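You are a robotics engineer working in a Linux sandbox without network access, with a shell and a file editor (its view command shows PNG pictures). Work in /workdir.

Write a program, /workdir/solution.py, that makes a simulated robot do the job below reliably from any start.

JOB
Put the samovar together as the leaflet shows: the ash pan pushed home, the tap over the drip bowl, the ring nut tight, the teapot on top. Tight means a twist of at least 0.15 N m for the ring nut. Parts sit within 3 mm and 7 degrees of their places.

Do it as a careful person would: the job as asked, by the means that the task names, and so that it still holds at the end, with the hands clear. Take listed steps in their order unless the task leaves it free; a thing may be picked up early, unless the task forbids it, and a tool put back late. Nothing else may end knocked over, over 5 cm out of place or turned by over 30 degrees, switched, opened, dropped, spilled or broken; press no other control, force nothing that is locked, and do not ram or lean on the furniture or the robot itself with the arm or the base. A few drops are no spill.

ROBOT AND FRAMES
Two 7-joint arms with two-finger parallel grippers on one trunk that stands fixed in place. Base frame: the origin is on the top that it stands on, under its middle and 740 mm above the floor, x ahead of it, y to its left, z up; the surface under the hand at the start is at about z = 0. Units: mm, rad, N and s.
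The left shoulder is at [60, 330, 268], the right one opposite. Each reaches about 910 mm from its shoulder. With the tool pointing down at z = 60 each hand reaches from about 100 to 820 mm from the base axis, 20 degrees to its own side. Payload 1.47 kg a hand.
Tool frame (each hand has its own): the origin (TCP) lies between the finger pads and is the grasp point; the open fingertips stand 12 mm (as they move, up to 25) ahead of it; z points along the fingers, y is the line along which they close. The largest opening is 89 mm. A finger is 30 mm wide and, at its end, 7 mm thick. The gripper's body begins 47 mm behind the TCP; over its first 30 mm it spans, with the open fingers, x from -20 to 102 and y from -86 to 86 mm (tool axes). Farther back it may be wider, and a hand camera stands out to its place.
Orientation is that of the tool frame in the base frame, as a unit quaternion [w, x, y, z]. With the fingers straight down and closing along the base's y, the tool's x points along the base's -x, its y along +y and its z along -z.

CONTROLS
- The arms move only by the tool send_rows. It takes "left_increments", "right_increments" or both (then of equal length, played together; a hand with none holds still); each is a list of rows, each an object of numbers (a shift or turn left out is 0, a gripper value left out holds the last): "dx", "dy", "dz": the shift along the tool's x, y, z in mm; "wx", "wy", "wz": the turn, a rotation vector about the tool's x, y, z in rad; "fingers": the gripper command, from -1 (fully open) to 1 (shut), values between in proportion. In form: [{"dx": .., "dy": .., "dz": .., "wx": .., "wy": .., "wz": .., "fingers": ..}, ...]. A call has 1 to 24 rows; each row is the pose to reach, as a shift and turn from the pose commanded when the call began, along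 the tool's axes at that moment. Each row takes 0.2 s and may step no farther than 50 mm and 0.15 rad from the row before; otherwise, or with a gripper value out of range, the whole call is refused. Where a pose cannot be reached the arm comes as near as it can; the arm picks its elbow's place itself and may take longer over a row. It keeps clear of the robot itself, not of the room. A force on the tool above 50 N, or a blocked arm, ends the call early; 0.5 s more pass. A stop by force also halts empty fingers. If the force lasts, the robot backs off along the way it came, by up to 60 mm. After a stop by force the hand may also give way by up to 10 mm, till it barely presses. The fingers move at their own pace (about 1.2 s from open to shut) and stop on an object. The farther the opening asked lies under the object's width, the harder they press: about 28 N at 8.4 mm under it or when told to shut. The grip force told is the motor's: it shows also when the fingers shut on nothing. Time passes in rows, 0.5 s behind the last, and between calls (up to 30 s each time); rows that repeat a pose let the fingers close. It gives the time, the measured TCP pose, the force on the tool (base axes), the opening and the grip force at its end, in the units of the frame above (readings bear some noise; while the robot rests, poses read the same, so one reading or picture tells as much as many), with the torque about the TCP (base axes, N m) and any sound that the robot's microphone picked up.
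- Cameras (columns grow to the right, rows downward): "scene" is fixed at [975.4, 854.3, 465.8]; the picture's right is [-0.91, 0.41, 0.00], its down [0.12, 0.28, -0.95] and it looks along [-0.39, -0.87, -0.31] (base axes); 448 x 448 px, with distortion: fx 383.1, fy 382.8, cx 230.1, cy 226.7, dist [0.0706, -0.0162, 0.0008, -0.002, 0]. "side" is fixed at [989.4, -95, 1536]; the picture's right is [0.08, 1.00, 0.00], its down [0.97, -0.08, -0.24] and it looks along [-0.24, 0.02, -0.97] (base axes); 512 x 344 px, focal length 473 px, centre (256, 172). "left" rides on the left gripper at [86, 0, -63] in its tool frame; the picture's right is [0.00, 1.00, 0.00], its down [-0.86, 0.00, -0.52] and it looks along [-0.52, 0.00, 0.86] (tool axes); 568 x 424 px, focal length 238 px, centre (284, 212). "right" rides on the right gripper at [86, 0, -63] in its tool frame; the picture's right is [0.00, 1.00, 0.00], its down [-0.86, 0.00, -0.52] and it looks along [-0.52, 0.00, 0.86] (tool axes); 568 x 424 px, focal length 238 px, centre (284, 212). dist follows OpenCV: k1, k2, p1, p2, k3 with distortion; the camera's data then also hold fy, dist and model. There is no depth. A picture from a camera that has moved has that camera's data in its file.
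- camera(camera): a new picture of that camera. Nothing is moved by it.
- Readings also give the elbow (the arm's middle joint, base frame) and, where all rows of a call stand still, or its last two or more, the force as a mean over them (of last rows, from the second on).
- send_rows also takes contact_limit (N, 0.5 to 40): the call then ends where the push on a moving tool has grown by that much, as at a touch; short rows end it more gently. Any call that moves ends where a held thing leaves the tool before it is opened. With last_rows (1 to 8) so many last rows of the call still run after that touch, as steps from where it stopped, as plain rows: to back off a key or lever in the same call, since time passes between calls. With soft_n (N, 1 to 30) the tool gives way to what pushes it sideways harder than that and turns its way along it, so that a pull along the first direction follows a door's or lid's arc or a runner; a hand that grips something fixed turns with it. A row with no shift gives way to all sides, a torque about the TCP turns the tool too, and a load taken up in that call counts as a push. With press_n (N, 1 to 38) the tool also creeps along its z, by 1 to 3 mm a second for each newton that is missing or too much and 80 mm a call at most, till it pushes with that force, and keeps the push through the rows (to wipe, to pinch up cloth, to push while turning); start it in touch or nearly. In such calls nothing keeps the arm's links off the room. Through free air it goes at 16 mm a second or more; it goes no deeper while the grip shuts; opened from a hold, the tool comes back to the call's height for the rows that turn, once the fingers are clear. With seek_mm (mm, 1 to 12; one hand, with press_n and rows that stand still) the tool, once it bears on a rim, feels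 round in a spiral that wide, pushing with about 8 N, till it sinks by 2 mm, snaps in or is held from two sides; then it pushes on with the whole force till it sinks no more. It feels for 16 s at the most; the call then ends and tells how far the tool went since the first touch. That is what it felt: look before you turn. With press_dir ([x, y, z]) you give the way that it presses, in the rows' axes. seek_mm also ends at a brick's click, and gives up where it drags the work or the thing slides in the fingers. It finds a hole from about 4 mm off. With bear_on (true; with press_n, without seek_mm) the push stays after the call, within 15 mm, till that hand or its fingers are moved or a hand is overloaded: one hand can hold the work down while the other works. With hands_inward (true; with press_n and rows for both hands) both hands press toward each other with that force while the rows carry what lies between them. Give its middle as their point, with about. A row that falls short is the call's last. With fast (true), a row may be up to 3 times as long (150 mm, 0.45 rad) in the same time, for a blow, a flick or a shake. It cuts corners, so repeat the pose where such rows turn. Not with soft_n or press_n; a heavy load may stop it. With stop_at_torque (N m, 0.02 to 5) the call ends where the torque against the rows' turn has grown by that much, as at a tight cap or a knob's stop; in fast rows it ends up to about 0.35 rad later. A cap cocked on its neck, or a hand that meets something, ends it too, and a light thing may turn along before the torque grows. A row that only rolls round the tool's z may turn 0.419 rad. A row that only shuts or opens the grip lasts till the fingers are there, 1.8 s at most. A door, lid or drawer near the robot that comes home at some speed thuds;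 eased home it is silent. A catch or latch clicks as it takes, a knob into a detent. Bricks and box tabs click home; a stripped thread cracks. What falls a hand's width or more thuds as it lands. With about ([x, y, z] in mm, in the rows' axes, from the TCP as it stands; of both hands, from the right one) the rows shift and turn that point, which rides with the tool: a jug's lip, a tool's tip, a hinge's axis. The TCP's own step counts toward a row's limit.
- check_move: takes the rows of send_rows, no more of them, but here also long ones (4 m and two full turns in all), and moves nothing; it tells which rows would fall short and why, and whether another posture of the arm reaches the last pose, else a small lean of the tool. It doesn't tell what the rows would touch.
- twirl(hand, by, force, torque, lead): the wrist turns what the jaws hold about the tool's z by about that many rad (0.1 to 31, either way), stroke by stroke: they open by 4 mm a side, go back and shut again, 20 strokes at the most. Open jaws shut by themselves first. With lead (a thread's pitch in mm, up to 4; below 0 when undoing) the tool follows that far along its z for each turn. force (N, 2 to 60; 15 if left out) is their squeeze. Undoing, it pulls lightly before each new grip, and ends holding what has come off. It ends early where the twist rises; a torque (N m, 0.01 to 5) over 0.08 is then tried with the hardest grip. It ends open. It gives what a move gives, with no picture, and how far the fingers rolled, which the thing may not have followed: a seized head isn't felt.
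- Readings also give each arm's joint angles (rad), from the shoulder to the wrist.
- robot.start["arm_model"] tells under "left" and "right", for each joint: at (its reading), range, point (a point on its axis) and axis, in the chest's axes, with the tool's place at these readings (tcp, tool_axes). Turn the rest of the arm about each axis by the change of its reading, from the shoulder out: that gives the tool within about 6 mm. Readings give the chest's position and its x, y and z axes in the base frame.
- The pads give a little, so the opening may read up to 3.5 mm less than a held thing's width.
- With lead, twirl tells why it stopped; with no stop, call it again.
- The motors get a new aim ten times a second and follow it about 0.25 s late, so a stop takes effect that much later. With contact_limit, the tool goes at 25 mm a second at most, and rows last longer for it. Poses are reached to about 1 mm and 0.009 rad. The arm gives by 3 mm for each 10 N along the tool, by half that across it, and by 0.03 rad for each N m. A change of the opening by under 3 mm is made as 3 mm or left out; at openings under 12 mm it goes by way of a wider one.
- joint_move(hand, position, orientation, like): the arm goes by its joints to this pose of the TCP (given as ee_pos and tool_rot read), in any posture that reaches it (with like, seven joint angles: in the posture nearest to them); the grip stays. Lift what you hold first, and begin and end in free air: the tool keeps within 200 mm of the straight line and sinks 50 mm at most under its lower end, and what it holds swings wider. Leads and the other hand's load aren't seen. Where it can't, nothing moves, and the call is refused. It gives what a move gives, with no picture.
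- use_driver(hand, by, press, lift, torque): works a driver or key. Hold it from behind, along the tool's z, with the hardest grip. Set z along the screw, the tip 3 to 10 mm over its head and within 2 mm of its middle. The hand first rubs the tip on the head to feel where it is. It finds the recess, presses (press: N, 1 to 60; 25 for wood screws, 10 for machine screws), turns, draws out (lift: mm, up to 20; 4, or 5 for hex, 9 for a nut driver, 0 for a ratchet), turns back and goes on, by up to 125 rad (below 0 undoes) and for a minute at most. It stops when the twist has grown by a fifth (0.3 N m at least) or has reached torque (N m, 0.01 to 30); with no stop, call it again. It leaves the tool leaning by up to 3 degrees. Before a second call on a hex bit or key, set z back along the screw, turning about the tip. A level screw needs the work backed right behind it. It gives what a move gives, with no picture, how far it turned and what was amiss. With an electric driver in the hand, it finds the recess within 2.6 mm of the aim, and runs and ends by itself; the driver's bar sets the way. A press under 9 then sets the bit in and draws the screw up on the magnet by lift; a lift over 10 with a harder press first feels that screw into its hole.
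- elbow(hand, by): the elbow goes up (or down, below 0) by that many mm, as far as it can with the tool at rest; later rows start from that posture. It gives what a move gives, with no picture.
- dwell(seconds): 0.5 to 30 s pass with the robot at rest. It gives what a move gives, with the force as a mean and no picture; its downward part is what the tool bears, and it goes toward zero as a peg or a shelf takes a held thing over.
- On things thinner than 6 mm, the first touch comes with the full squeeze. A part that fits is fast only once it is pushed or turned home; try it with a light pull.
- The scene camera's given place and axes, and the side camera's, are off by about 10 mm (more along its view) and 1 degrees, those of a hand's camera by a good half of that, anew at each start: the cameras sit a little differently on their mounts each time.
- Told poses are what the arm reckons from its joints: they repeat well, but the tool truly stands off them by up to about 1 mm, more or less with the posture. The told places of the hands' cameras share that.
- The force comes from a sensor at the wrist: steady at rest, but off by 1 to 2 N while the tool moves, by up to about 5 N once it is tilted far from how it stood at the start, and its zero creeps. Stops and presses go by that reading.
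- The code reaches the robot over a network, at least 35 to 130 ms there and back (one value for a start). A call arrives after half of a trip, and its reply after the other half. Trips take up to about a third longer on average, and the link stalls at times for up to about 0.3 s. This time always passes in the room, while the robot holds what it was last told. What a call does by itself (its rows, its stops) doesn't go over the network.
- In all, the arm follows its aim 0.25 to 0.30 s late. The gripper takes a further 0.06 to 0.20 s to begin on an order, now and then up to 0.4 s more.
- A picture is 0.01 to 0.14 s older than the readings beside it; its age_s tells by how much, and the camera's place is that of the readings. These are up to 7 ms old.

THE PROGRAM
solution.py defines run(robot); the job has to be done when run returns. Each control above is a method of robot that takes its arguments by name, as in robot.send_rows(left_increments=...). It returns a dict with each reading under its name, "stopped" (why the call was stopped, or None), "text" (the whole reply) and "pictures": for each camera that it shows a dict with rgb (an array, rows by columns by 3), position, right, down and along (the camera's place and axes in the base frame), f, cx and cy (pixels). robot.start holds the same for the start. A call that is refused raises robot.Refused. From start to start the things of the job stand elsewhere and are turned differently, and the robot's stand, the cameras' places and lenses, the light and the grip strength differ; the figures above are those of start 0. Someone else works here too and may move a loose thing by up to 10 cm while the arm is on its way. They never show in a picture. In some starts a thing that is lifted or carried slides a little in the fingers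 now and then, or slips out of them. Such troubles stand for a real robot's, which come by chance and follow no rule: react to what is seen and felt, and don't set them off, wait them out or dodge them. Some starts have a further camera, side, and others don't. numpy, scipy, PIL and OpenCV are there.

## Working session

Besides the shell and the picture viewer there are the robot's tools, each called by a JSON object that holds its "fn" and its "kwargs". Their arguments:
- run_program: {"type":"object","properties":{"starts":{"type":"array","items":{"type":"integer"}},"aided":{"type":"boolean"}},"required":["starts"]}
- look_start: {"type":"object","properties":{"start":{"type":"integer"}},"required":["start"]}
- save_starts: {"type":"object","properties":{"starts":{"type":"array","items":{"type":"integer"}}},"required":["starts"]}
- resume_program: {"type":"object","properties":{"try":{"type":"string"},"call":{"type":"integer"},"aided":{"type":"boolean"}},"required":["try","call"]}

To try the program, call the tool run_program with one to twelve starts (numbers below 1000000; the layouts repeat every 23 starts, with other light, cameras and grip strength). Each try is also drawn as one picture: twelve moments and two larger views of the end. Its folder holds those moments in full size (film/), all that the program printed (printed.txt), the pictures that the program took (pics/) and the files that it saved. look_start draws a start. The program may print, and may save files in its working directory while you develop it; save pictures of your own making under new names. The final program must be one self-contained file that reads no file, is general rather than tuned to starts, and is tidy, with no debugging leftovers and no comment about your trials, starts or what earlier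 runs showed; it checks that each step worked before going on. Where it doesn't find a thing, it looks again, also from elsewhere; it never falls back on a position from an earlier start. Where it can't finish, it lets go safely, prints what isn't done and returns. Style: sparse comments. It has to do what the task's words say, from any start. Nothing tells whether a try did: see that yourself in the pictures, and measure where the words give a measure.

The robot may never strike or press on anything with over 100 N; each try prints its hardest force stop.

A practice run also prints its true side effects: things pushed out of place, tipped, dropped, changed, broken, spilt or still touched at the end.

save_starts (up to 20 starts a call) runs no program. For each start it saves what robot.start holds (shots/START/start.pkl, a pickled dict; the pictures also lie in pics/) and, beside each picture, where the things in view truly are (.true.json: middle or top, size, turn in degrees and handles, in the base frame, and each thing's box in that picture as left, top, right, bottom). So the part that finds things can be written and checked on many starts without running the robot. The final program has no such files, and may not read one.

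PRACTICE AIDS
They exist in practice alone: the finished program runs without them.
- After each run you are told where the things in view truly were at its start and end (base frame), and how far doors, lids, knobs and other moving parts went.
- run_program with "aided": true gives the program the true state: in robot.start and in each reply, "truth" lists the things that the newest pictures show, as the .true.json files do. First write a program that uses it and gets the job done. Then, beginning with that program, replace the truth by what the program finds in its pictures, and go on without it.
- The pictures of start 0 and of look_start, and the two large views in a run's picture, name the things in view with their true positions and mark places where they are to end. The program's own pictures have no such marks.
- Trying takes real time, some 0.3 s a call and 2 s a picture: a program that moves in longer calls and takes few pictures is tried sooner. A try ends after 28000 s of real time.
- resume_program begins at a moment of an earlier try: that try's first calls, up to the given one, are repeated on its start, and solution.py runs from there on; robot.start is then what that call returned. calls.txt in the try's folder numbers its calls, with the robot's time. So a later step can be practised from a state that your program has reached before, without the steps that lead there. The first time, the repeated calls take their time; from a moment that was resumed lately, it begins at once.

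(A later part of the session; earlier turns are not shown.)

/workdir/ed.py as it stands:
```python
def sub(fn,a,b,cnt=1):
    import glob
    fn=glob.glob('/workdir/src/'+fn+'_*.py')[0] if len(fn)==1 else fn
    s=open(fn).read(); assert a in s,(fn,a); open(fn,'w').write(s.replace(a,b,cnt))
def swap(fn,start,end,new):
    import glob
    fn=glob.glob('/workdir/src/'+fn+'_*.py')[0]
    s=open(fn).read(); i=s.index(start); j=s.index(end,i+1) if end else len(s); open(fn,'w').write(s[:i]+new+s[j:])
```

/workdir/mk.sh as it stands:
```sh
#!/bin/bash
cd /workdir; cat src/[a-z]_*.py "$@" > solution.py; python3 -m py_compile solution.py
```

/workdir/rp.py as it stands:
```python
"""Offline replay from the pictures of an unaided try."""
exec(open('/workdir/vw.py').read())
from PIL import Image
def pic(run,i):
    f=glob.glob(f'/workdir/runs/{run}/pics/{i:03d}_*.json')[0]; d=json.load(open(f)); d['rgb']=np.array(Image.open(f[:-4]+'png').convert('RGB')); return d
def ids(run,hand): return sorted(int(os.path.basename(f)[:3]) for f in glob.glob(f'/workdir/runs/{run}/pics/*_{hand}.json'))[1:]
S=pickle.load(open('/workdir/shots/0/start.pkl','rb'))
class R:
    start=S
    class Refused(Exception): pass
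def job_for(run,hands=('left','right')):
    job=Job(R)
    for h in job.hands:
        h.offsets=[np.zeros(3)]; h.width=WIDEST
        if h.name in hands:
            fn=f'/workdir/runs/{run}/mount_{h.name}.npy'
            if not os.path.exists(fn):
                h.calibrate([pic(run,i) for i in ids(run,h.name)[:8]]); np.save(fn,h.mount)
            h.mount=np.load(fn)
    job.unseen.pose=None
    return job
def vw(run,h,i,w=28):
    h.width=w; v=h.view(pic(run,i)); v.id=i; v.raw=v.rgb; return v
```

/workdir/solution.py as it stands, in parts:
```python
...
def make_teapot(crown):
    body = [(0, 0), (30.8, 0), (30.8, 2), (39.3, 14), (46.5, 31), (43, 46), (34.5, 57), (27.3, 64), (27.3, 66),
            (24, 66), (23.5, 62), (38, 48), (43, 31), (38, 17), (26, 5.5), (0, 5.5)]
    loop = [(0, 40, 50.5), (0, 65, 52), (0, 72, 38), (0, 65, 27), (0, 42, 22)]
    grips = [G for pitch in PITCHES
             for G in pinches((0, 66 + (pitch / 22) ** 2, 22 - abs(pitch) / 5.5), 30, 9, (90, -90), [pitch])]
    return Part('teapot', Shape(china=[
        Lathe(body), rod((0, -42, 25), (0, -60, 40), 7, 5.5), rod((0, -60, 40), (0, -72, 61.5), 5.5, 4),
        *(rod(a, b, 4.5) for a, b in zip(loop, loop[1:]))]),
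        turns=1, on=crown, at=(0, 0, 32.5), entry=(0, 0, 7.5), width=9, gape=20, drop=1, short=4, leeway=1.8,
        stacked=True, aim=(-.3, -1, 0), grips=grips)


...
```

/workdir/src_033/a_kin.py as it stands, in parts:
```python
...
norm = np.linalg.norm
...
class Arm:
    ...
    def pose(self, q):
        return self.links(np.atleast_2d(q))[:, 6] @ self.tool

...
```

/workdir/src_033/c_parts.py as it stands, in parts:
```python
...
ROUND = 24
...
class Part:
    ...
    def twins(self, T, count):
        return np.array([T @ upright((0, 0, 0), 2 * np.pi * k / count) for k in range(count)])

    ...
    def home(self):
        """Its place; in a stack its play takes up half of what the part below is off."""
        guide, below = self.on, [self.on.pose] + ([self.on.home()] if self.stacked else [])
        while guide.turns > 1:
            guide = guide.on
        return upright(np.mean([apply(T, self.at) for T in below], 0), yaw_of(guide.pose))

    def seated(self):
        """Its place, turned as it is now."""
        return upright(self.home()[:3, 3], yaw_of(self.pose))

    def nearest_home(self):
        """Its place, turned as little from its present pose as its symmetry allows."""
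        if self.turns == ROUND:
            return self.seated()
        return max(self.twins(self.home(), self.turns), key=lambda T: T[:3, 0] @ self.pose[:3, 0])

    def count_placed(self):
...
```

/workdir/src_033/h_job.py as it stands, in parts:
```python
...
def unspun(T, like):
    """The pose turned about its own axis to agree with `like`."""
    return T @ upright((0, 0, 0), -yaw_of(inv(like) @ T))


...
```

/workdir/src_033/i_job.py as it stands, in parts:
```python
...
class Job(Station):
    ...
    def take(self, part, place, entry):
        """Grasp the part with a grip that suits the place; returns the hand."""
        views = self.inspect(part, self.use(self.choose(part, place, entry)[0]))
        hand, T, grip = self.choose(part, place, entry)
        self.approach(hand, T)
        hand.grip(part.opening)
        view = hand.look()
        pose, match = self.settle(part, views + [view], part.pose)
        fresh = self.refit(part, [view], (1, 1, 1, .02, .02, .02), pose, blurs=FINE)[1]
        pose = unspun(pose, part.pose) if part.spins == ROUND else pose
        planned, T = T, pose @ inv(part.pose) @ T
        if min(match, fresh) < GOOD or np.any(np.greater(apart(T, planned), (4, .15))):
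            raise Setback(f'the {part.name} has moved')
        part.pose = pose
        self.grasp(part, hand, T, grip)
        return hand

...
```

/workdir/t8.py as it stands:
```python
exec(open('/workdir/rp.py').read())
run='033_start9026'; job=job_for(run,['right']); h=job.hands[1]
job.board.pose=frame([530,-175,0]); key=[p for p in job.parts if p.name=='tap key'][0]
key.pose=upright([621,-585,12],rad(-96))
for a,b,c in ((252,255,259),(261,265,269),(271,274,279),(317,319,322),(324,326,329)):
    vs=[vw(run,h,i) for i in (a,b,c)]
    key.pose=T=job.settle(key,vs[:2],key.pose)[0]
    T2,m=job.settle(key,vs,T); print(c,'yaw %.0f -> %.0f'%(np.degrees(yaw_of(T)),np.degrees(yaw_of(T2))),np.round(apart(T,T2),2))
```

```bash
cd /workdir; export OMP_NUM_THREADS=1 OPENBLAS_NUM_THREADS=1; python3 - <<'EOF'
from ed import *
sub('c', '''    def nearest_home(self):
        """Its place, turned as little from its present pose as its symmetry allows."""
        if self.turns == ROUND:
            return self.seated()
        return max(self.twins(self.home(), self.turns), key=lambda T: T[:3, 0] @ self.pose[:3, 0])
''', '''    def nearest_twin(self, T):
        """The pose T, turned as little from the present one as the part's symmetry allows."""
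        return max(self.twins(T, self.turns), key=lambda twin: twin[:3, 0] @ self.pose[:3, 0])

    def nearest_home(self):
        return self.seated() if self.turns == ROUND else self.nearest_twin(self.home())
''')
sub('i', "pose = unspun(pose, part.pose) if part.spins == ROUND else pose\n", "pose = unspun(pose, part.pose) if part.spins == ROUND else part.nearest_twin(pose)\n")
EOF
sed -n 208,275p src/c_parts.py; cat st.py; python3 st.py 032; grep -h "MEASURED teapot " runs/032*/log.txt | cut -c1-170
```

```text
def make_parts():
    """The base and the loose parts in the leaflet's order."""
    base = make_base()
    pan = Part('ash pan', Shape(
        black=[box(-28, 28, -32.5, 33, 0, 24)], brass=[box(-33.5, 33.5, 33, 36, 0, 33.5), box(-5, 5, 36, 58, 3, 6)],
        dark=[Lathe([(0, 7), (7.3, 7), (7.3, 27.5), (5, 30), (0, 30)], frame([0, 58.5, 0]))]),
        turns=1, on=base, at=(0, 3.3, 7.5), entry=(0, 65.5, 0), width=14.5, gape=20, push=(2.5, 6), short=6,
        grips=pinches((0, 66, 10), 18, 14.5, (90, -90), (-22, -15, -9, -4, 4, 9, 15, 30))
        + pinches((0, 58.5, 10), 18, 14.5, np.r_[45:136:15, -135:-44:15], PITCHES))
    bowl = Part('drip bowl', Shape(copper=[Lathe(
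        [(0, 0), (20.5, 0), (20.5, 4.5), (27, 14), (28.9, 32), (25.9, 32), (25.4, 14), (17.3, 4), (0, 4)])]),
        on=base, at=(103.7, 0, 7.5), entry=(0, 0, 3), width=57, exposed=True,
        grips=pinches((0, 0, 16), 16, 57, [0], PITCHES))
    ring = Part('sealing ring', Shape(rubber=[tube(21.3, 30, 0, 8)]), on=base, at=(0, 0, 80), entry=(0, 0, 176),
                width=60, squeeze=6, drop=135, short=10, grips=pinches((0, 0, 1), 7, 60, [0], PITCHES))
    tank = make_tank(base)
    key = make_key(tank)
    knob = [(0, 10), (7.2, 10), (7.2, 28), (5.5, 29.5), (0, 29.5)]
    lid = Part('tank lid', Shape(
        brass=[Lathe([(57, 0), (59, 0), (59, 5.5), (65, 5.5), (65, 8), (34, 18), (30, 22), (21.5, 22), (21.5, 17),
                      (57, 5)])], dark=[Lathe(knob, frame([0, y, 0])) for y in (-52, 52)]),
        turns=2, on=tank, at=(0, 0, 112.5), entry=(0, 0, 50), width=14.4, gape=14, short=4,
        grips=pinches((0, 52, 19), 10, 14.4, (0, 180), PITCHES),
        upturned=from_foot((0, 41.5, 25), 8, 46, (-50, -40, -30, -22, 30, 40, 50)))
    nut = Part('ring nut', Shape(copper=[tube(20.8, 27.8, 0, 18)]), on=base, at=(0, 0, 222), entry=(0, 0, 34),
               width=55.5, short=16, grips=pinches((0, 0, 5), 13, 55.5, [0], PITCHES))
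    crown = Part('crown', Shape(brass=[Lathe(
        [(22.2, 0), (24.8, 0), (24.8, 21), (37, 32.5), (37.8, 40), (35, 40), (33.3, 32.5), (24.3, 32.5), (22.2, 24)])]),
        on=base, at=(0, 0, 240), entry=(0, 0, 16), width=75.5, short=6, leeway=1.8,
        grips=pinches((0, 0, 24), 16, 75.5, [0], PITCHES))
    teapot = make_teapot(crown)
    infuser = Part('infuser', Shape(steel=[Lathe(
        [(0, 0), (19.5, 0), (22, 36), (27, 36), (27, 46), (22.5, 46), (18.8, 1.5), (0, 1.5)])]),
        on=teapot, at=(0, 0, 30.5), entry=(0, 0, 36), width=54, short=6, leeway=2, plain=.38, stacked=True,
        grips=pinches((0, 0, 37), 9, 54, [0], PITCHES))
    cap = Part('teapot lid', Shape(
        china=[Lathe([(0, 0), (20, 0), (20, 7), (26.8, 7), (26.8, 10), (18, 17), (5, 23), (0, 23)])],
        brass=[Lathe([(0, 23), (3, 23), (3, 25), (7, 30), (7, 37), (1.5, 43), (0, 43)])]),
        on=infuser, at=(0, 0, 39.5), entry=(0, 0, 7), width=14, short=4.5, leeway=2.2, plain=.25, stacked=True,
        grips=pinches((0, 0, 25), 12, 14, [0], PITCHES))
    return base, [pan, bowl, ring, tank, key, lid, nut, crown, teapot, infuser, cap]


def make_leaflet():
    """Two panels at an angle, with ribs between them; it is taken by its face, at either open end."""
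    edgewise, corners = upright((0, 0, 0), -np.pi / 2) @ SIDEWAYS, np.array([(-96, 0), (96, 0), (-55, 265)])
    panels = [(-96, 0), (96, 0), (93.7, 4), (-96, 4)], [(96, 0), (-55, 265), (-58.5, 263), (91.4, 0)]
    face = frame((94, 0, 0), about_y(rad(-30)))
    grips = [face @ frame((0, 0, 78), turn(np.array([-end * np.pi / 2, 0, 0]))) @ G for end in (1, -1)
             for G in pinches((0, 0, 178), 30, 4, (90, -90), (-15, 0, 15))]
    shape = Shape(25, china=[Prism(panel, -210, 210, edgewise) for panel in panels]
                  + [Prism(corners * .97 + [0, 3], -160, 160, edgewise, drawn=False)])
    return Part('leaflet', shape, turns=1, margin=12, grips=grips, width=4, gape=30, bulky=True)


def tent(leaflet, heading):
    """The leaflet lying on the edges of both panels, with its middle over the origin."""
    return resting(leaflet.shape, about_z(heading) @ about_y(-rad(99)), 0)


def make_fixtures():
    board = Part('board', Shape(25, wood=[box(-165, 165, -430, 430, 0, 12)]), turns=2, margin=0)
    stand = Part('key stand', Shape(wood=[tube(5.5, 12, 0, 16)]), at=(108, -222, 12))
    return board, make_leaflet(), stand
import glob,re,sys,numpy as np,collections
np.set_printoptions(precision=2,suppress=True,linewidth=170)
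D=collections.defaultdict(list); R=collections.defaultdict(list)
vec=lambda s:np.array([float(x) for x in s.split()])
for pat in sys.argv[1:]:
  for f in sorted(glob.glob(f'runs/{pat}_*/log.txt')):
    seen=set(); txt=open(f).read()
    for m in re.finditer(r'MEASURED (.*?) (True|False) \[(.*?)\] ang ([\d.]+) true \[(.*?)\]',txt):
        if m[1] in seen: continue
        seen.add(m[1]); a,b=vec(m[3]),vec(m[5])
        if abs(b).max()<5: D[m[1]].append(np.r_[a,b])
    for m in re.finditer(r'REL (.*?) \[(.*?)\] yaw (\S+)',txt):
        R[m[1]].append(np.r_[vec(m[2]),float(m[3])])
for k,v in D.items():
    v=np.array(v); print(f'{k:14}',len(v),'meas',v[:,:2].mean(0),v[:,:2].std(0),'true',v[:,3:5].mean(0),v[:,3:5].std(0),'diff sd',(v[:,:2]-v[:,3:5]).std(0))
AT={'ash pan':(0,3.3,7.5),'drip bowl':(103.7,0,7.5),'sealing ring':(0,0,80),'samovar tank':(0,0,88),'tap key':(100.3,0,111),'tank lid':(0,0,200.5),'ring nut':(0,0,222),'crown':(0,0,240),'teapot':(0,.8,272),'infuser':(0,0,302),'teapot lid':(0,0,341.5)}
for k,v in R.items():
    v=np.array(v); v[:,:3]-=AT[k]; v=v[abs(v[:,:3]).max(1)<6]; d=np.linalg.norm(v[:,:2],axis=1); y=(v[:,3]+90)%180-90
    print(f'{k:14}',len(v),v[:,:3].mean(0),v[:,:3].std(0),'worst',np.sort(d)[-5:],*(['yaw',np.sort(abs(y))[-5:]] if k in('ash pan','samovar tank','tap key','tank lid','teapot') else []))
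ash pan        8 meas [-0.47  0.38] [0.91 0.41] true [-0.56 -0.06] [0.65 0.17] diff sd [0.61 0.43]
drip bowl      8 meas [0.15 0.5 ] [1.62 1.85] true [0.64 0.  ] [1.05 0.65] diff sd [1.21 1.88]
sealing ring   8 meas [-0.2  -0.65] [0.48 0.29] true [-0.44 -0.47] [0.96 0.7 ] diff sd [0.6  0.66]
samovar tank   8 meas [ 0.59 -0.01] [0.51 0.36] true [-1.19  0.24] [0.69 0.64] diff sd [0.76 0.63]
tap key        8 meas [-0.44 -0.  ] [0.46 0.66] true [-0.08  0.36] [0.62 0.52] diff sd [0.87 1.01]
tank lid       8 meas [ 0.15 -0.12] [0.6 0.3] true [0.29 0.35] [0.75 0.82] diff sd [0.97 0.72]
ring nut       8 meas [0.11 0.26] [0.32 0.43] true [-0.25  0.05] [0.52 0.36] diff sd [0.5  0.72]
crown          8 meas [ 0.66 -0.16] [0.24 0.22] true [ 0.3  -0.01] [0.44 0.28] diff sd [0.35 0.23]
teapot         8 meas [0.24 0.4 ] [0.54 0.33] true [0.04 1.12] [0.88 0.58] diff sd [0.49 0.54]
infuser        8 meas [-0.22 -0.11] [0.59 0.36] true [-0.44 -0.61] [0.73 0.95] diff sd [0.75 0.76]
teapot lid     8 meas [0.11 0.27] [0.76 0.57] true [0.19 0.21] [0.62 0.66] diff sd [0.58 0.57]
ash pan        8 [-0.56 -0.04  0.5 ] [0.45 0.14 0.  ] worst [0.8  0.8  0.8  0.8  1.08] yaw [0. 0. 0. 0. 1.]
drip bowl      8 [ 0.59 -0.14  0.5 ] [0.64 0.66 0.  ] worst [0.6  1.12 1.5  1.5  1.66]
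sealing ring   8 [-0.25 -0.19  0.  ] [1.05 0.61 0.  ] worst [1.2  1.2  1.21 1.49 1.8 ]
samovar tank   8 [-0.83  0.2   0.  ] [0.53 0.71 0.  ] worst [0.89 0.89 1.02 1.84 1.99] yaw [1. 1. 1. 1. 2.]
tap key        8 [-1.04 -0.12  0.  ] [0.5  1.18 0.  ] worst [1.6  1.6  1.89 2.09 2.14] yaw [1. 2. 2. 2. 4.]
tank lid       8 [-0.39  0.17 -0.5 ] [0.51 0.71 0.  ] worst [1.02 1.02 1.21 1.28 1.28] yaw [1. 1. 1. 1. 1.]
ring nut       8 [-0.25  0.05  0.  ] [0.52 0.36 0.  ] worst [0.2  0.8  0.8  0.91 1.21]
crown          8 [ 0.23 -0.09  0.  ] [0.41 0.66 0.  ] worst [0.2  0.2  0.22 1.56 1.61]
teapot         8 [0.39 0.36 0.  ] [0.87 0.73 0.  ] worst [1.22 1.22 1.22 1.44 1.7 ] yaw [0. 1. 1. 1. 1.]
infuser        8 [0.12 0.05 0.  ] [0.77 0.65 0.  ] worst [1.02 1.2  1.2  1.28 1.49]
teapot lid     8 [0.15 0.41 0.  ] [0.98 0.8  0.  ] worst [1.14 1.2  1.2  2.06 2.19]
762s#379    MEASURED teapot True [-0.2  0.4 -0. ] ang 0.5 true [ 0.   0.  -0.5] 0 err [-0.4 -1.3  0.5] tilt 0.1/0 yaw 0.2
866s#445    MEASURED teapot lid True [-0.1  0.1 -0.1] ang 0.1 true [0. 0. 0.] 0 err [ 0.8 -0.8  0.6] tilt 0.1/0
765s#372    MEASURED teapot True [ 0.6  0.  -0.3] ang 0.5 true [ 1.   1.  -0.5] 0 err [-0.1 -1.8  0.2] tilt 0.1/0 yaw -0.3
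872s#437    MEASURED teapot lid True [-0.   0.7 -0. ] ang 0.1 true [0.3 1.  0. ] 0 err [ 0.9 -1.2  0.6] tilt 0.1/0
814s#382    MEASURED teapot True [ 0.5  0.9 -0.3] ang 0.1 true [ 0.   1.  -0.5] 0 err [ 0.8 -0.9 -0.1] tilt 0.0/0 yaw 0.3
923s#444    MEASURED teapot lid True [-0.1 -0.7  0.1] ang 0.0 true [0. 0. 0.] 0 err [0.5 0.2 0.5] tilt 0.0/0
722s#343    MEASURED teapot True [ 0.7  0.1 -0.1] ang 0.2 true [ 1.   1.  -0.5] 0 err [-0.2 -1.   0. ] tilt 0.1/0 yaw -0.2
830s#409    MEASURED teapot lid True [1.  0.8 0. ] ang 0.0 true [0.7 1.2 0. ] 0 err [0.4 0.2 0.5] tilt 0.0/0
809s#374    MEASURED teapot True [-0.   0.2  0.2] ang 0.4 true [-1.   1.  -0.5] 0 err [-0.1 -0.5  0.5] tilt 0.1/0 yaw -0.3
914s#436    MEASURED teapot lid True [-1.5  0.2  0.2] ang 0.1 true [-1.  0.  0.] 0 err [0.3 0.3 0.9] tilt 0.1/0
748s#368    MEASURED teapot True [ 1.1  0.7 -0.5] ang 0.4 true [ 1.2  1.9 -0.5] 0 err [ 0.1 -1.6 -0.3] tilt 0.1/0 yaw -0.4
860s#434    MEASURED teapot lid True [-0.1  1.2  0.1] ang 0.1 true [0.8 0.6 0. ] 0 err [ 0.5 -0.5  0.2] tilt 0.1/0
820s#379    MEASURED teapot True [-0.6  0.1 -0.1] ang 0.1 true [-0.9  1.1 -0.5] 0 err [0.3 1.2 0.4] tilt 0.0/0 yaw 0.4
938s#448    MEASURED teapot lid True [ 0.8 -0.3 -0.2] ang 0.1 true [ 1.  -0.1  0. ] 0 err [ 0.1 -0.1  0.5] tilt 0.1/0
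908s#458    MEASURED teapot True [-0.2  0.8 -0.3] ang 0.2 true [-1.   2.  -0.5] 0 err [ 1.  -2.1 -0.2] tilt 0.1/0 yaw -0.4
1011s#523    MEASURED teapot lid True [ 0.9  0.2 -0.2] ang 0.1 true [-0.3 -1.   0. ] 0 err [ 1.2 -0.1 -0. ] tilt 0.1/0
```

```bash
cd /workdir; export OMP_NUM_THREADS=1 OPENBLAS_NUM_THREADS=1; python3 - <<'EOF'
from ed import *
sub('c','aim=(-.3, -1, 0)','aim=(-.3, -1.5, 0)')
EOF
sed -i 's/T2,m=job.settle(key,vs,T);/T2=key.nearest_twin(job.settle(key,vs,T)[0]);/' t8.py; python3 t8.py; timeout 200 python3 dry.py '[2]'; ./mk.sh; awk 'length>120' solution.py; md5sum solution.py; rm -rf src_034; cp -r src src_034
```

```text
259 yaw 83 -> 83 [0. 0.]
269 yaw 83 -> 83 [0. 0.]
279 yaw 83 -> 83 [0.1 0. ]
322 yaw -99 -> -97 [0.1 0. ]
329 yaw -96 -> -96 [0. 0.]
2 ok [ 601. -125.] 0  59
79db4a95d4646cd2785993ce9a2cee27  solution.py
```

{"fn": "run_program", "kwargs": {"starts": [11027,9032,9033,9034,9035,9036,9037,9038]}}

```text
start 11027: the program ran to its end; ended at 897 s after 471 calls; force stops 0; side effects: none; picture: runs/034_start11027/film.png
truly, at the start (base frame, mm): samovar base middle [543.0, -175.0, 140.0], turned 90.0 degrees; ash pan middle [558.0, -33.0, 29.0], turned -180.0 degrees; drip bowl middle [677.0, -6.0, 28.0], turned -124.0 degrees; sealing ring middle [701.0, -172.0, 14.0], turned -57.0 degrees; samovar tank middle [463.0, -390.0, 71.0], turned 90.0 degrees; tap key middle [621.0, -585.0, 38.0], turned -6.0 degrees; tank lid middle [385.0, 222.0, 25.0], turned -157.0 degrees; samovar crown middle [523.0, -639.0, 20.0], turned -114.0 degrees; small teapot middle [414.0, -7.0, 45.0], turned -179.0 degrees; tea infuser middle [671.0, 106.0, 35.0], turned 134.0 degrees; teapot lid middle [554.0, 123.0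, 34.0], turned 153.0 degrees; ring nut middle [682.0, -413.0, 21.0], turned 43.0 degrees; turkish delight box middle [236.0, 110.0, 11.0], turned -174.0 degrees; dried mint box middle [230.0, 210.0, 9.0], turned 175.0 degrees; samovar board middle [530.0, -175.0, 14.0], turned 90.0 degrees; samovar leaflet middle [260.0, -435.0, 133.0], turned 90.0 degrees
truly, at the end (base frame, mm): samovar base middle [542.0, -175.0, 140.0], turned 90.0 degrees; ash pan middle [500.0, -155.0, 37.0], turned 90.0 degrees; drip bowl middle [605.0, -174.0, 36.0], turned 117.0 degrees; sealing ring middle [500.0, -174.0, 96.0], turned -59.0 degrees; samovar tank middle [522.0, -174.0, 159.0], turned 91.0 degrees; tap key middle [600.0, -173.0, 149.0], turned 91.0 degrees; tank lid middle [499.0, -174.0, 227.0], turned -90.0 degrees; samovar crown middle [500.0, -174.0, 272.0], turned -11.0 degrees; small teapot middle [500.0, -174.0, 317.0], turned 90.0 degrees; tea infuser middle [500.0, -175.0, 337.0], turned 134.0 degrees; teapot lid middle [501.0, -176.0, 375.0], turned 123.0 degrees; ring nut middle [500.0, -175.0, 243.0], turned 90.0 degrees; samovar leaflet middle [260.0, -435.0, 133.0], turned 90.0 degrees
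truly, parts that move: big cooker oven dial turns from 0 (shut) to 260 (open) degrees: 0 at the start, 0 to 0 on the way, 0 at the end

start 9032: the program ran to its end; ended at 959 s after 480 calls; force stops 0; side effects: none; picture: runs/034_start9032/film.png
truly, at the start (base frame, mm): samovar base middle [554.0, -80.0, 140.0], turned 89.0 degrees; ash pan middle [585.0, 57.0, 29.0], turned 9.0 degrees; drip bowl middle [699.0, 58.0, 28.0], turned 101.0 degrees; sealing ring middle [696.0, -175.0, 16.0], turned 85.0 degrees; samovar tank middle [469.0, -293.0, 71.0], turned 89.0 degrees; tap key middle [384.0, -77.0, 38.0], turned -133.0 degrees; tank lid middle [427.0, 300.0, 27.0], turned 103.0 degrees; samovar crown middle [480.0, -485.0, 32.0], turned 73.0 degrees; small teapot middle [435.0, 72.0, 45.0], turned -2.0 degrees; tea infuser middle [663.0, 198.0, 35.0], turned -93.0 degrees; teapot lid middle [673.0, 335.0, 34.0], turned -126.0 degrees; ring nut middle [619.0, -401.0, 21.0], turned -57.0 degrees; samovar leaflet middle [234.0, -330.0, 133.0], turned 92.0 degrees; samovar board middle [542.0, -80.0, 14.0], turned 89.0 degrees; turkish delight box middle [236.0, 210.0, 11.0], turned -174.0 degrees; dried mint box middle [230.0, 310.0, 9.0], turned 175.0 degrees
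truly, at the end (base frame, mm): samovar base middle [554.0, -80.0, 140.0], turned 89.0 degrees; ash pan middle [512.0, -60.0, 37.0], turned 89.0 degrees; drip bowl middle [616.0, -81.0, 36.0], turned 12.0 degrees; sealing ring middle [512.0, -80.0, 96.0], turned 111.0 degrees; samovar tank middle [534.0, -80.0, 159.0], turned 89.0 degrees; tap key middle [611.0, -82.0, 149.0], turned -88.0 degrees; tank lid middle [512.0, -80.0, 227.0], turned -91.0 degrees; samovar crown middle [513.0, -80.0, 272.0], turned 117.0 degrees; small teapot middle [513.0, -79.0, 317.0], turned 88.0 degrees; tea infuser middle [513.0, -79.0, 337.0], turned -124.0 degrees; teapot lid middle [514.0, -79.0, 375.0], turned -172.0 degrees; ring nut middle [511.0, -79.0, 243.0], turned -12.0 degrees
truly, parts that move: big cooker oven dial turns from 0 (shut) to 260 (open) degrees: 0 at the start, 0 to 0 on the way, 0 at the end

start 9033: the program ran to its end; ended at 989 s after 499 calls; force stops 0; side effects: none; picture: runs/034_start9033/film.png
truly, at the start (base frame, mm): samovar base middle [592.0, -75.0, 140.0], turned 90.0 degrees; ash pan middle [596.0, 71.0, 29.0], turned -113.0 degrees; drip bowl middle [735.0, 203.0, 28.0], turned -149.0 degrees; sealing ring middle [731.0, -460.0, 16.0], turned -60.0 degrees; samovar tank middle [513.0, -290.0, 71.0], turned 90.0 degrees; tap key middle [725.0, -144.0, 38.0], turned -46.0 degrees; tank lid middle [490.0, 280.0, 27.0], turned 90.0 degrees; samovar crown middle [479.0, -486.0, 32.0], turned -153.0 degrees; small teapot middle [480.0, 111.0, 45.0], turned 90.0 degrees; tea infuser middle [739.0, -29.0, 35.0], turned 12.0 degrees; teapot lid middle [692.0, 341.0, 34.0], turned 174.0 degrees; ring nut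 middle [638.0, -493.0, 21.0], turned -59.0 degrees; samovar leaflet middle [262.0, -331.0, 133.0], turned 85.0 degrees; turkish delight box middle [286.0, 210.0, 11.0], turned -174.0 degrees; dried mint box middle [280.0, 310.0, 9.0], turned 175.0 degrees; fruit leather pack middle [155.0, 230.0, 9.0], turned 172.0 degrees
truly, at the end (base frame, mm): samovar base middle [592.0, -75.0, 140.0], turned 90.0 degrees; ash pan middle [549.0, -55.0, 37.0], turned 90.0 degrees; drip bowl middle [654.0, -75.0, 36.0], turned 136.0 degrees; sealing ring middle [549.0, -75.0, 96.0], turned -14.0 degrees; samovar tank middle [573.0, -75.0, 159.0], turned 89.0 degrees; tap key middle [650.0, -76.0, 149.0], turned -95.0 degrees; tank lid middle [550.0, -75.0, 227.0], turned -90.0 degrees; samovar crown middle [550.0, -74.0, 272.0], turned -111.0 degrees; small teapot middle [550.0, -73.0, 317.0], turned 89.0 degrees; tea infuser middle [549.0, -74.0, 337.0], turned 42.0 degrees; teapot lid middle [549.0, -74.0, 375.0], turned 68.0 degrees; ring nut middle [550.0, -75.0, 243.0], turned -12.0 degrees
truly, parts that move: big cooker oven dial turns from 0 (shut) to 260 (open) degrees: 0 at the start, 0 to 0 on the way, 0 at the end

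start 9034: the program ran to its end; ended at 949 s after 476 calls; force stops 0; side effects: none; picture: runs/034_start9034/film.png
truly, at the start (base frame, mm): samovar base middle [697.0, -205.0, 140.0], turned -1.0 degrees; ash pan middle [595.0, 37.0, 29.0], turned 90.0 degrees; drip bowl middle [731.0, 254.0, 28.0], turned -129.0 degrees; sealing ring middle [421.0, -117.0, 16.0], turned 11.0 degrees; samovar tank middle [513.0, -340.0, 71.0], turned 90.0 degrees; tap key middle [640.0, -374.0, 38.0], turned 94.0 degrees; tank lid middle [490.0, 230.0, 27.0], turned 90.0 degrees; samovar crown middle [525.0, -551.0, 32.0], turned 133.0 degrees; small teapot middle [489.0, 20.0, 45.0], turned 93.0 degrees; tea infuser middle [676.0, -10.0, 35.0], turned -92.0 degrees; teapot lid middle [707.0, 164.0, 34.0], turned 9.0 degrees; ring nut middle [741.0, -370.0, 21.0], turned 38.0 degrees; turkish delight box middle [286.0, 160.0, 11.0], turned -174.0 degrees; samovar leaflet middle [263.0, -353.0, 133.0], turned 90.0 degrees; dried mint box middle [280.0, 260.0, 9.0], turned 175.0 degrees; fruit leather pack middle [155.0, 180.0, 9.0], turned 172.0 degrees
truly, at the end (base frame, mm): samovar base middle [581.0, -146.0, 140.0], turned -53.0 degrees; ash pan middle [627.0, -137.0, 37.0], turned -54.0 degrees; drip bowl middle [530.0, -183.0, 36.0], turned -92.0 degrees; sealing ring middle [614.0, -120.0, 96.0], turned 34.0 degrees; samovar tank middle [598.0, -134.0, 159.0], turned -54.0 degrees; tap key middle [535.0, -180.0, 149.0], turned 123.0 degrees; tank lid middle [615.0, -121.0, 227.0], turned 127.0 degrees; samovar crown middle [616.0, -120.0, 272.0], turned -167.0 degrees; small teapot middle [617.0, -120.0, 317.0], turned -54.0 degrees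; tea infuser middle [615.0, -119.0, 337.0], turned -70.0 degrees; teapot lid middle [615.0, -120.0, 375.0], turned 77.0 degrees; ring nut middle [615.0, -120.0, 243.0], turned 28.0 degrees

start 9035: the program ran to its end; ended at 936 s after 471 calls; force stops 0; side effects: none; picture: runs/034_start9035/film.png
truly, at the start (base frame, mm): samovar base middle [488.0, -167.0, 140.0], turned -98.0 degrees; ash pan middle [545.0, -13.0, 29.0], turned 90.0 degrees; drip bowl middle [684.0, -40.0, 28.0], turned -42.0 degrees; sealing ring middle [692.0, -193.0, 16.0], turned 96.0 degrees; samovar tank middle [463.0, -390.0, 71.0], turned 90.0 degrees; tap key middle [683.0, -128.0, 38.0], turned -14.0 degrees; tank lid middle [408.0, 244.0, 25.0], turned -178.0 degrees; samovar crown middle [527.0, -629.0, 26.0], turned 145.0 degrees; small teapot middle [430.0, 11.0, 45.0], turned 90.0 degrees; tea infuser middle [580.0, 105.0, 35.0], turned 90.0 degrees; teapot lid middle [542.0, 221.0, 34.0], turned -125.0 degrees; ring nut middle [663.0, -300.0, 21.0], turned -83.0 degrees; turkish delight box middle [236.0, 110.0, 11.0], turned -174.0 degrees; samovar leaflet middle [246.0, -425.0, 133.0], turned 89.0 degrees; dried mint box middle [230.0, 210.0, 9.0], turned 175.0 degrees; samovar board middle [530.0, -175.0, 14.0], turned 90.0 degrees
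truly, at the end (base frame, mm): samovar base middle [488.0, -167.0, 140.0], turned -98.0 degrees; ash pan middle [525.0, -192.0, 37.0], turned -98.0 degrees; drip bowl middle [427.0, -158.0, 36.0], turned -66.0 degrees; sealing ring middle [530.0, -173.0, 96.0], turned 130.0 degrees; samovar tank middle [508.0, -170.0, 159.0], turned -98.0 degrees; tap key middle [431.0, -159.0, 149.0], turned -98.0 degrees; tank lid middle [530.0, -173.0, 227.0], turned 83.0 degrees; samovar crown middle [530.0, -172.0, 272.0], turned -105.0 degrees; small teapot middle [530.0, -174.0, 317.0], turned -97.0 degrees; tea infuser middle [529.0, -173.0, 337.0], turned 68.0 degrees; teapot lid middle [530.0, -173.0, 375.0], turned -148.0 degrees; ring nut middle [530.0, -173.0, 243.0], turned -60.0 degrees; samovar leaflet middle [246.0, -425.0, 133.0], turned 89.0 degrees
truly, parts that move: big cooker oven dial turns from 0 (shut) to 260 (open) degrees: 0 at the start, 0 to 0 on the way, 0 at the end

start 9036: the program ran to its end; ended at 876 s after 462 calls; force stops 0; side effects: none; picture: runs/034_start9036/film.png
truly, at the start (base frame, mm): samovar base middle [479.0, -60.0, 140.0], turned 89.0 degrees; ash pan middle [545.0, 86.0, 29.0], turned 90.0 degrees; drip bowl middle [672.0, 44.0, 28.0], turned -23.0 degrees; sealing ring middle [701.0, -179.0, 14.0], turned -116.0 degrees; samovar tank middle [494.0, -284.0, 71.0], turned 92.0 degrees; tap key middle [701.0, -109.0, 26.0], turned -146.0 degrees; tank lid middle [440.0, 280.0, 27.0], turned 90.0 degrees; samovar crown middle [521.0, -495.0, 32.0], turned -1.0 degrees; small teapot middle [446.0, 123.0, 45.0], turned 92.0 degrees; tea infuser middle [687.0, 170.0, 35.0], turned -87.0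 degrees; teapot lid middle [610.0, 338.0, 34.0], turned -93.0 degrees; ring nut middle [699.0, -466.0, 20.0], turned 70.0 degrees; samovar leaflet middle [231.0, -317.0, 133.0], turned 93.0 degrees; samovar board middle [530.0, -75.0, 14.0], turned 90.0 degrees; turkish delight box middle [236.0, 210.0, 11.0], turned -174.0 degrees; dried mint box middle [230.0, 310.0, 9.0], turned 175.0 degrees
truly, at the end (base frame, mm): samovar base middle [479.0, -60.0, 140.0], turned 89.0 degrees; ash pan middle [436.0, -39.0, 37.0], turned 89.0 degrees; drip bowl middle [541.0, -61.0, 36.0], turned -114.0 degrees; sealing ring middle [437.0, -59.0, 96.0], turned -107.0 degrees; samovar tank middle [460.0, -59.0, 159.0], turned 90.0 degrees; tap key middle [537.0, -60.0, 149.0], turned -90.0 degrees; tank lid middle [437.0, -59.0, 227.0], turned 89.0 degrees; samovar crown middle [437.0, -59.0, 272.0], turned 63.0 degrees; small teapot middle [437.0, -58.0, 317.0], turned 89.0 degrees; tea infuser middle [437.0, -58.0, 337.0], turned -119.0 degrees; teapot lid middle [437.0, -59.0, 375.0], turned -169.0 degrees; ring nut middle [437.0, -59.0, 243.0], turned 82.0 degrees
truly, parts that move: big cooker oven dial turns from 0 (shut) to 260 (open) degrees: 0 at the start, 0 to 0 on the way, 0 at the end

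start 9037: the program ran to its end; ended at 829 s after 440 calls; force stops 0; side effects: none; picture: runs/034_start9037/film.png
truly, at the start (base frame, mm): samovar base middle [646.0, -173.0, 140.0], turned 90.0 degrees; ash pan middle [663.0, 8.0, 29.0], turned 143.0 degrees; drip bowl middle [782.0, 206.0, 28.0], turned 137.0 degrees; sealing ring middle [772.0, -307.0, 16.0], turned 156.0 degrees; samovar tank middle [568.0, -389.0, 71.0], turned 90.0 degrees; tap key middle [790.0, -389.0, 38.0], turned 83.0 degrees; tank lid middle [514.0, 228.0, 27.0], turned -74.0 degrees; samovar crown middle [576.0, -565.0, 32.0], turned 123.0 degrees; small teapot middle [532.0, 12.0, 45.0], turned 90.0 degrees; tea infuser middle [664.0, 149.0, 35.0], turned -163.0 degrees; teapot lid middle [790.0, 15.0, 34.0], turned -44.0 degrees; ring nut middle [718.0, -500.0, 21.0], turned 159.0 degrees; turkish delight box middle [336.0, 110.0, 11.0], turned -174.0 degrees; dried mint box middle [330.0, 210.0, 9.0], turned 175.0 degrees; samovar leaflet middle [294.0, -431.0, 133.0], turned 92.0 degrees; fruit leather pack middle [205.0, 130.0, 9.0], turned 172.0 degrees
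truly, at the end (base frame, mm): samovar base middle [646.0, -173.0, 140.0], turned 90.0 degrees; ash pan middle [604.0, -154.0, 37.0], turned 90.0 degrees; drip bowl middle [708.0, -172.0, 36.0], turned 122.0 degrees; sealing ring middle [603.0, -174.0, 96.0], turned -179.0 degrees; samovar tank middle [627.0, -174.0, 159.0], turned 90.0 degrees; tap key middle [705.0, -174.0, 149.0], turned 88.0 degrees; tank lid middle [605.0, -173.0, 227.0], turned -90.0 degrees; samovar crown middle [604.0, -174.0, 272.0], turned 174.0 degrees; small teapot middle [604.0, -172.0, 317.0], turned 90.0 degrees; tea infuser middle [603.0, -173.0, 337.0], turned 179.0 degrees; teapot lid middle [603.0, -173.0, 375.0], turned -59.0 degrees; ring nut middle [604.0, -173.0, 243.0], turned -158.0 degrees; samovar leaflet middle [294.0, -431.0, 133.0], turned 92.0 degrees

start 9038: the program ran to its end; ended at 884 s after 476 calls; force stops 0; side effects: none; picture: runs/034_start9038/film.png
truly, at the start (base frame, mm): samovar base middle [598.0, -121.0, 140.0], turned 91.0 degrees; ash pan middle [623.0, 28.0, 29.0], turned 137.0 degrees; drip bowl middle [636.0, 248.0, 28.0], turned 13.0 degrees; sealing ring middle [721.0, -239.0, 16.0], turned -9.0 degrees; samovar tank middle [520.0, -337.0, 71.0], turned 91.0 degrees; tap key middle [749.0, -338.0, 38.0], turned 123.0 degrees; tank lid middle [455.0, 237.0, 27.0], turned 76.0 degrees; samovar crown middle [580.0, -591.0, 20.0], turned 3.0 degrees; small teapot middle [445.0, 54.0, 45.0], turned 29.0 degrees; tea infuser middle [605.0, 150.0, 35.0], turned -179.0 degrees; teapot lid middle [762.0, 137.0, 28.0], turned -143.0 degrees; ring nut middle [681.0, -508.0, 21.0], turned 78.0 degrees; samovar leaflet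 middle [256.0, -383.0, 133.0], turned 100.0 degrees; turkish delight box middle [286.0, 160.0, 11.0], turned -174.0 degrees; samovar board middle [586.0, -121.0, 14.0], turned 91.0 degrees; dried mint box middle [280.0, 260.0, 9.0], turned 175.0 degrees
truly, at the end (base frame, mm): samovar base middle [605.0, -128.0, 140.0], turned 92.0 degrees; ash pan middle [563.0, -110.0, 37.0], turned 92.0 degrees; drip bowl middle [667.0, -127.0, 36.0], turned 45.0 degrees; sealing ring middle [562.0, -129.0, 96.0], turned 5.0 degrees; samovar tank middle [586.0, -130.0, 159.0], turned 92.0 degrees; tap key middle [664.0, -126.0, 149.0], turned -89.0 degrees; tank lid middle [564.0, -130.0, 227.0], turned 93.0 degrees; samovar crown middle [564.0, -129.0, 272.0], turned 94.0 degrees; small teapot middle [563.0, -127.0, 317.0], turned 92.0 degrees; tea infuser middle [563.0, -128.0, 337.0], turned 152.0 degrees; teapot lid middle [563.0, -129.0, 375.0], turned 170.0 degrees; ring nut middle [563.0, -130.0, 243.0], turned 123.0 degrees; samovar leaflet middle [256.0, -383.0, 133.0], turned 100.0 degrees
```

```bash
cd /workdir; cat > ck.py <<'EOF'
import sys,numpy as np
N=['pan','bowl','ring','tank','key','lid','crown','teapot','infuser','cap','nut']
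AT=dict(pan=(0,20,37),bowl=(103.7,0,36),ring=(0,0,96),tank=(23,0,159),key=(100.3,0,149),lid=(0,0,227),crown=(0,0,272),teapot=(0,.8,317),infuser=(0,0,337),cap=(0,0,375),nut=(0,0,243))
SYM=dict(pan=360,tank=360,key=180,lid=180,teapot=360)
for line in sys.stdin:
    if not line.strip(): continue
    s,*r=line.split(';'); r=[np.array(x.split(),float) for x in r]; b=r[0]; a=np.radians(b[3]-90); R=np.array([[np.cos(a),-np.sin(a)],[np.sin(a),np.cos(a)]])
    d={n:np.linalg.norm(np.r_[R.T@(v[:2]-b[:2])+[42.2,0],v[2]]-AT[n]) for n,v in zip(N,r[1:])}
    y={n:abs((v[3]-b[3]+SYM[n]/2)%SYM[n]-SYM[n]/2) for n,v in zip(N,r[1:]) if n in SYM}
    w=max(d,key=d.get); u=max(y,key=y.get); print(s,f'worst {w} {d[w]:.1f} mm, {u} {y[u]:.0f} deg |',' '.join(f'{n} {d[n]:.1f}' for n in N))
EOF
python3 ck.py <<'EOF'
11027;542 -175 140 90;500 -155 37 90;605 -174 36 117;500 -174 96 0;522 -174 159 91;600 -173 149 91;499 -174 227 -90;500 -174 272 0;500 -174 317 90;500 -175 337 0;501 -176 375 0;500 -175 243 0
9032;554 -80 140 89;512 -60 37 89;616 -81 36 0;512 -80 96 0;534 -80 159 89;611 -82 149 -88;512 -80 227 -91;513 -80 272 0;513 -79 317 88;513 -79 337 0;514 -79 375 0;511 -79 243 0
9033;592 -75 140 90;549 -55 37 90;654 -75 36 0;549 -75 96 0;573 -75 159 89;650 -76 149 -95;550 -75 227 -90;550 -74 272 0;550 -73 317 89;549 -74 337 0;549 -74 375 0;550 -75 243 0
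9034;581 -146 140 -53;627 -137 37 -54;530 -183 36 0;614 -120 96 0;598 -134 159 -54;535 -180 149 123;615 -121 227 127;616 -120 272 0;617 -120 317 -54;615 -119 337 0;615 -120 375 0;615 -120 243 0
9035;488 -167 140 -98;525 -192 37 -98;427 -158 36 0;530 -173 96 0;508 -170 159 -98;431 -159 149 -98;530 -173 227 83;530 -172 272 0;530 -174 317 -97;529 -173 337 0;530 -173 375 0;530 -173 243 0
9036;479 -60 140 89;436 -39 37 89;541 -61 36 0;437 -59 96 0;460 -59 159 90;537 -60 149 -90;437 -59 227 89;437 -59 272 0;437 -58 317 89;437 -58 337 0;437 -59 375 0;437 -59 243 0
9037;646 -173 140 90;604 -154 37 90;708 -172 36 0;603 -174 96 0;627 -174 159 90;705 -174 149 88;605 -173 227 -90;604 -174 272 0;604 -172 317 90;603 -173 337 0;603 -173 375 0;604 -173 243 0
9038;605 -128 140 92;563 -110 37 92;667 -127 36 0;562 -129 96 0;586 -130 159 92;664 -126 149 -89;564 -130 227 93;564 -129 272 0;563 -127 317 92;563 -128 337 0;563 -129 375 0;563 -130 243 0
EOF
python3 - <<'EOF'
from PIL import Image
W=Image.new('RGB',(1600,800))
for i,s in enumerate([11027,9032,9033,9034,9035,9036,9037,9038]):
    import glob
    f=sorted(glob.glob(f'/workdir/runs/034_start{s}/film/*'))
    if i==0: print(f)
    W.paste(Image.open([x for x in f if x.endswith('png') or x.endswith('jpg')][-1]).convert('RGB').resize((400,400)),(400*(i%4),400*(i//4)))
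W.save('/workdir/v/m1.png')
EOF
cat runs/034*/printed.txt
```

```text
11027 worst key 2.0 mm, tank 1 deg | pan 0.2 bowl 1.8 ring 1.0 tank 1.3 key 2.0 lid 1.3 crown 1.0 teapot 0.3 infuser 0.2 cap 1.6 nut 0.2
9032 worst cap 2.2 mm, key 3 deg | pan 0.7 bowl 0.5 ring 0.8 tank 0.9 key 1.5 lid 0.8 crown 1.4 teapot 1.3 infuser 1.2 cap 2.2 nut 0.8
9033 worst infuser 1.3 mm, key 5 deg | pan 0.8 bowl 0.5 ring 0.8 tank 0.2 key 1.0 lid 0.2 crown 1.0 teapot 1.2 infuser 1.3 cap 1.3 nut 0.2
9034 worst teapot 2.2 mm, key 4 deg | pan 0.5 bowl 1.9 ring 0.9 tank 1.7 key 1.0 lid 0.5 crown 1.4 teapot 2.2 infuser 1.6 cap 0.7 nut 0.7
9035 worst pan 2.1 mm, lid 1 deg | pan 2.1 bowl 0.5 ring 0.2 tank 1.0 key 0.5 lid 0.2 crown 0.9 teapot 0.5 infuser 0.8 cap 0.2 nut 0.2
9036 worst infuser 1.3 mm, tank 1 deg | pan 1.2 bowl 0.5 ring 0.3 tank 0.7 key 1.0 lid 0.3 crown 0.3 teapot 0.5 infuser 1.3 cap 0.3 nut 0.3
9037 worst key 1.3 mm, key 2 deg | pan 1.0 bowl 1.1 ring 1.3 tank 1.0 key 1.3 lid 1.2 crown 1.0 teapot 0.3 infuser 0.8 cap 0.8 nut 0.2
9038 worst teapot 1.7 mm, key 1 deg | pan 1.0 bowl 1.3 ring 1.0 tank 1.3 key 0.9 lid 1.3 crown 1.3 teapot 1.7 infuser 1.5 cap 0.5 nut 0.6
['/workdir/runs/034_start11027/film/00_0s.png', '/workdir/runs/034_start11027/film/01_25s.png', '/workdir/runs/034_start11027/film/02_93s.png', '/workdir/runs/034_start11027/film/03_119s.png', '/workdir/runs/034_start11027/film/04_159s.png', '/workdir/runs/034_start11027/film/05_208s.png', '/workdir/runs/034_start11027/film/06_288s.png', '/workdir/runs/034_start11027/film/07_358s.png', '/workdir/runs/034_start11027/film/08_448s.png', '/workdir/runs/034_start11027/film/09_559s.png', '/workdir/runs/034_start11027/film/10_782s.png', '/workdir/runs/034_start11027/film/11_897s.png']
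```

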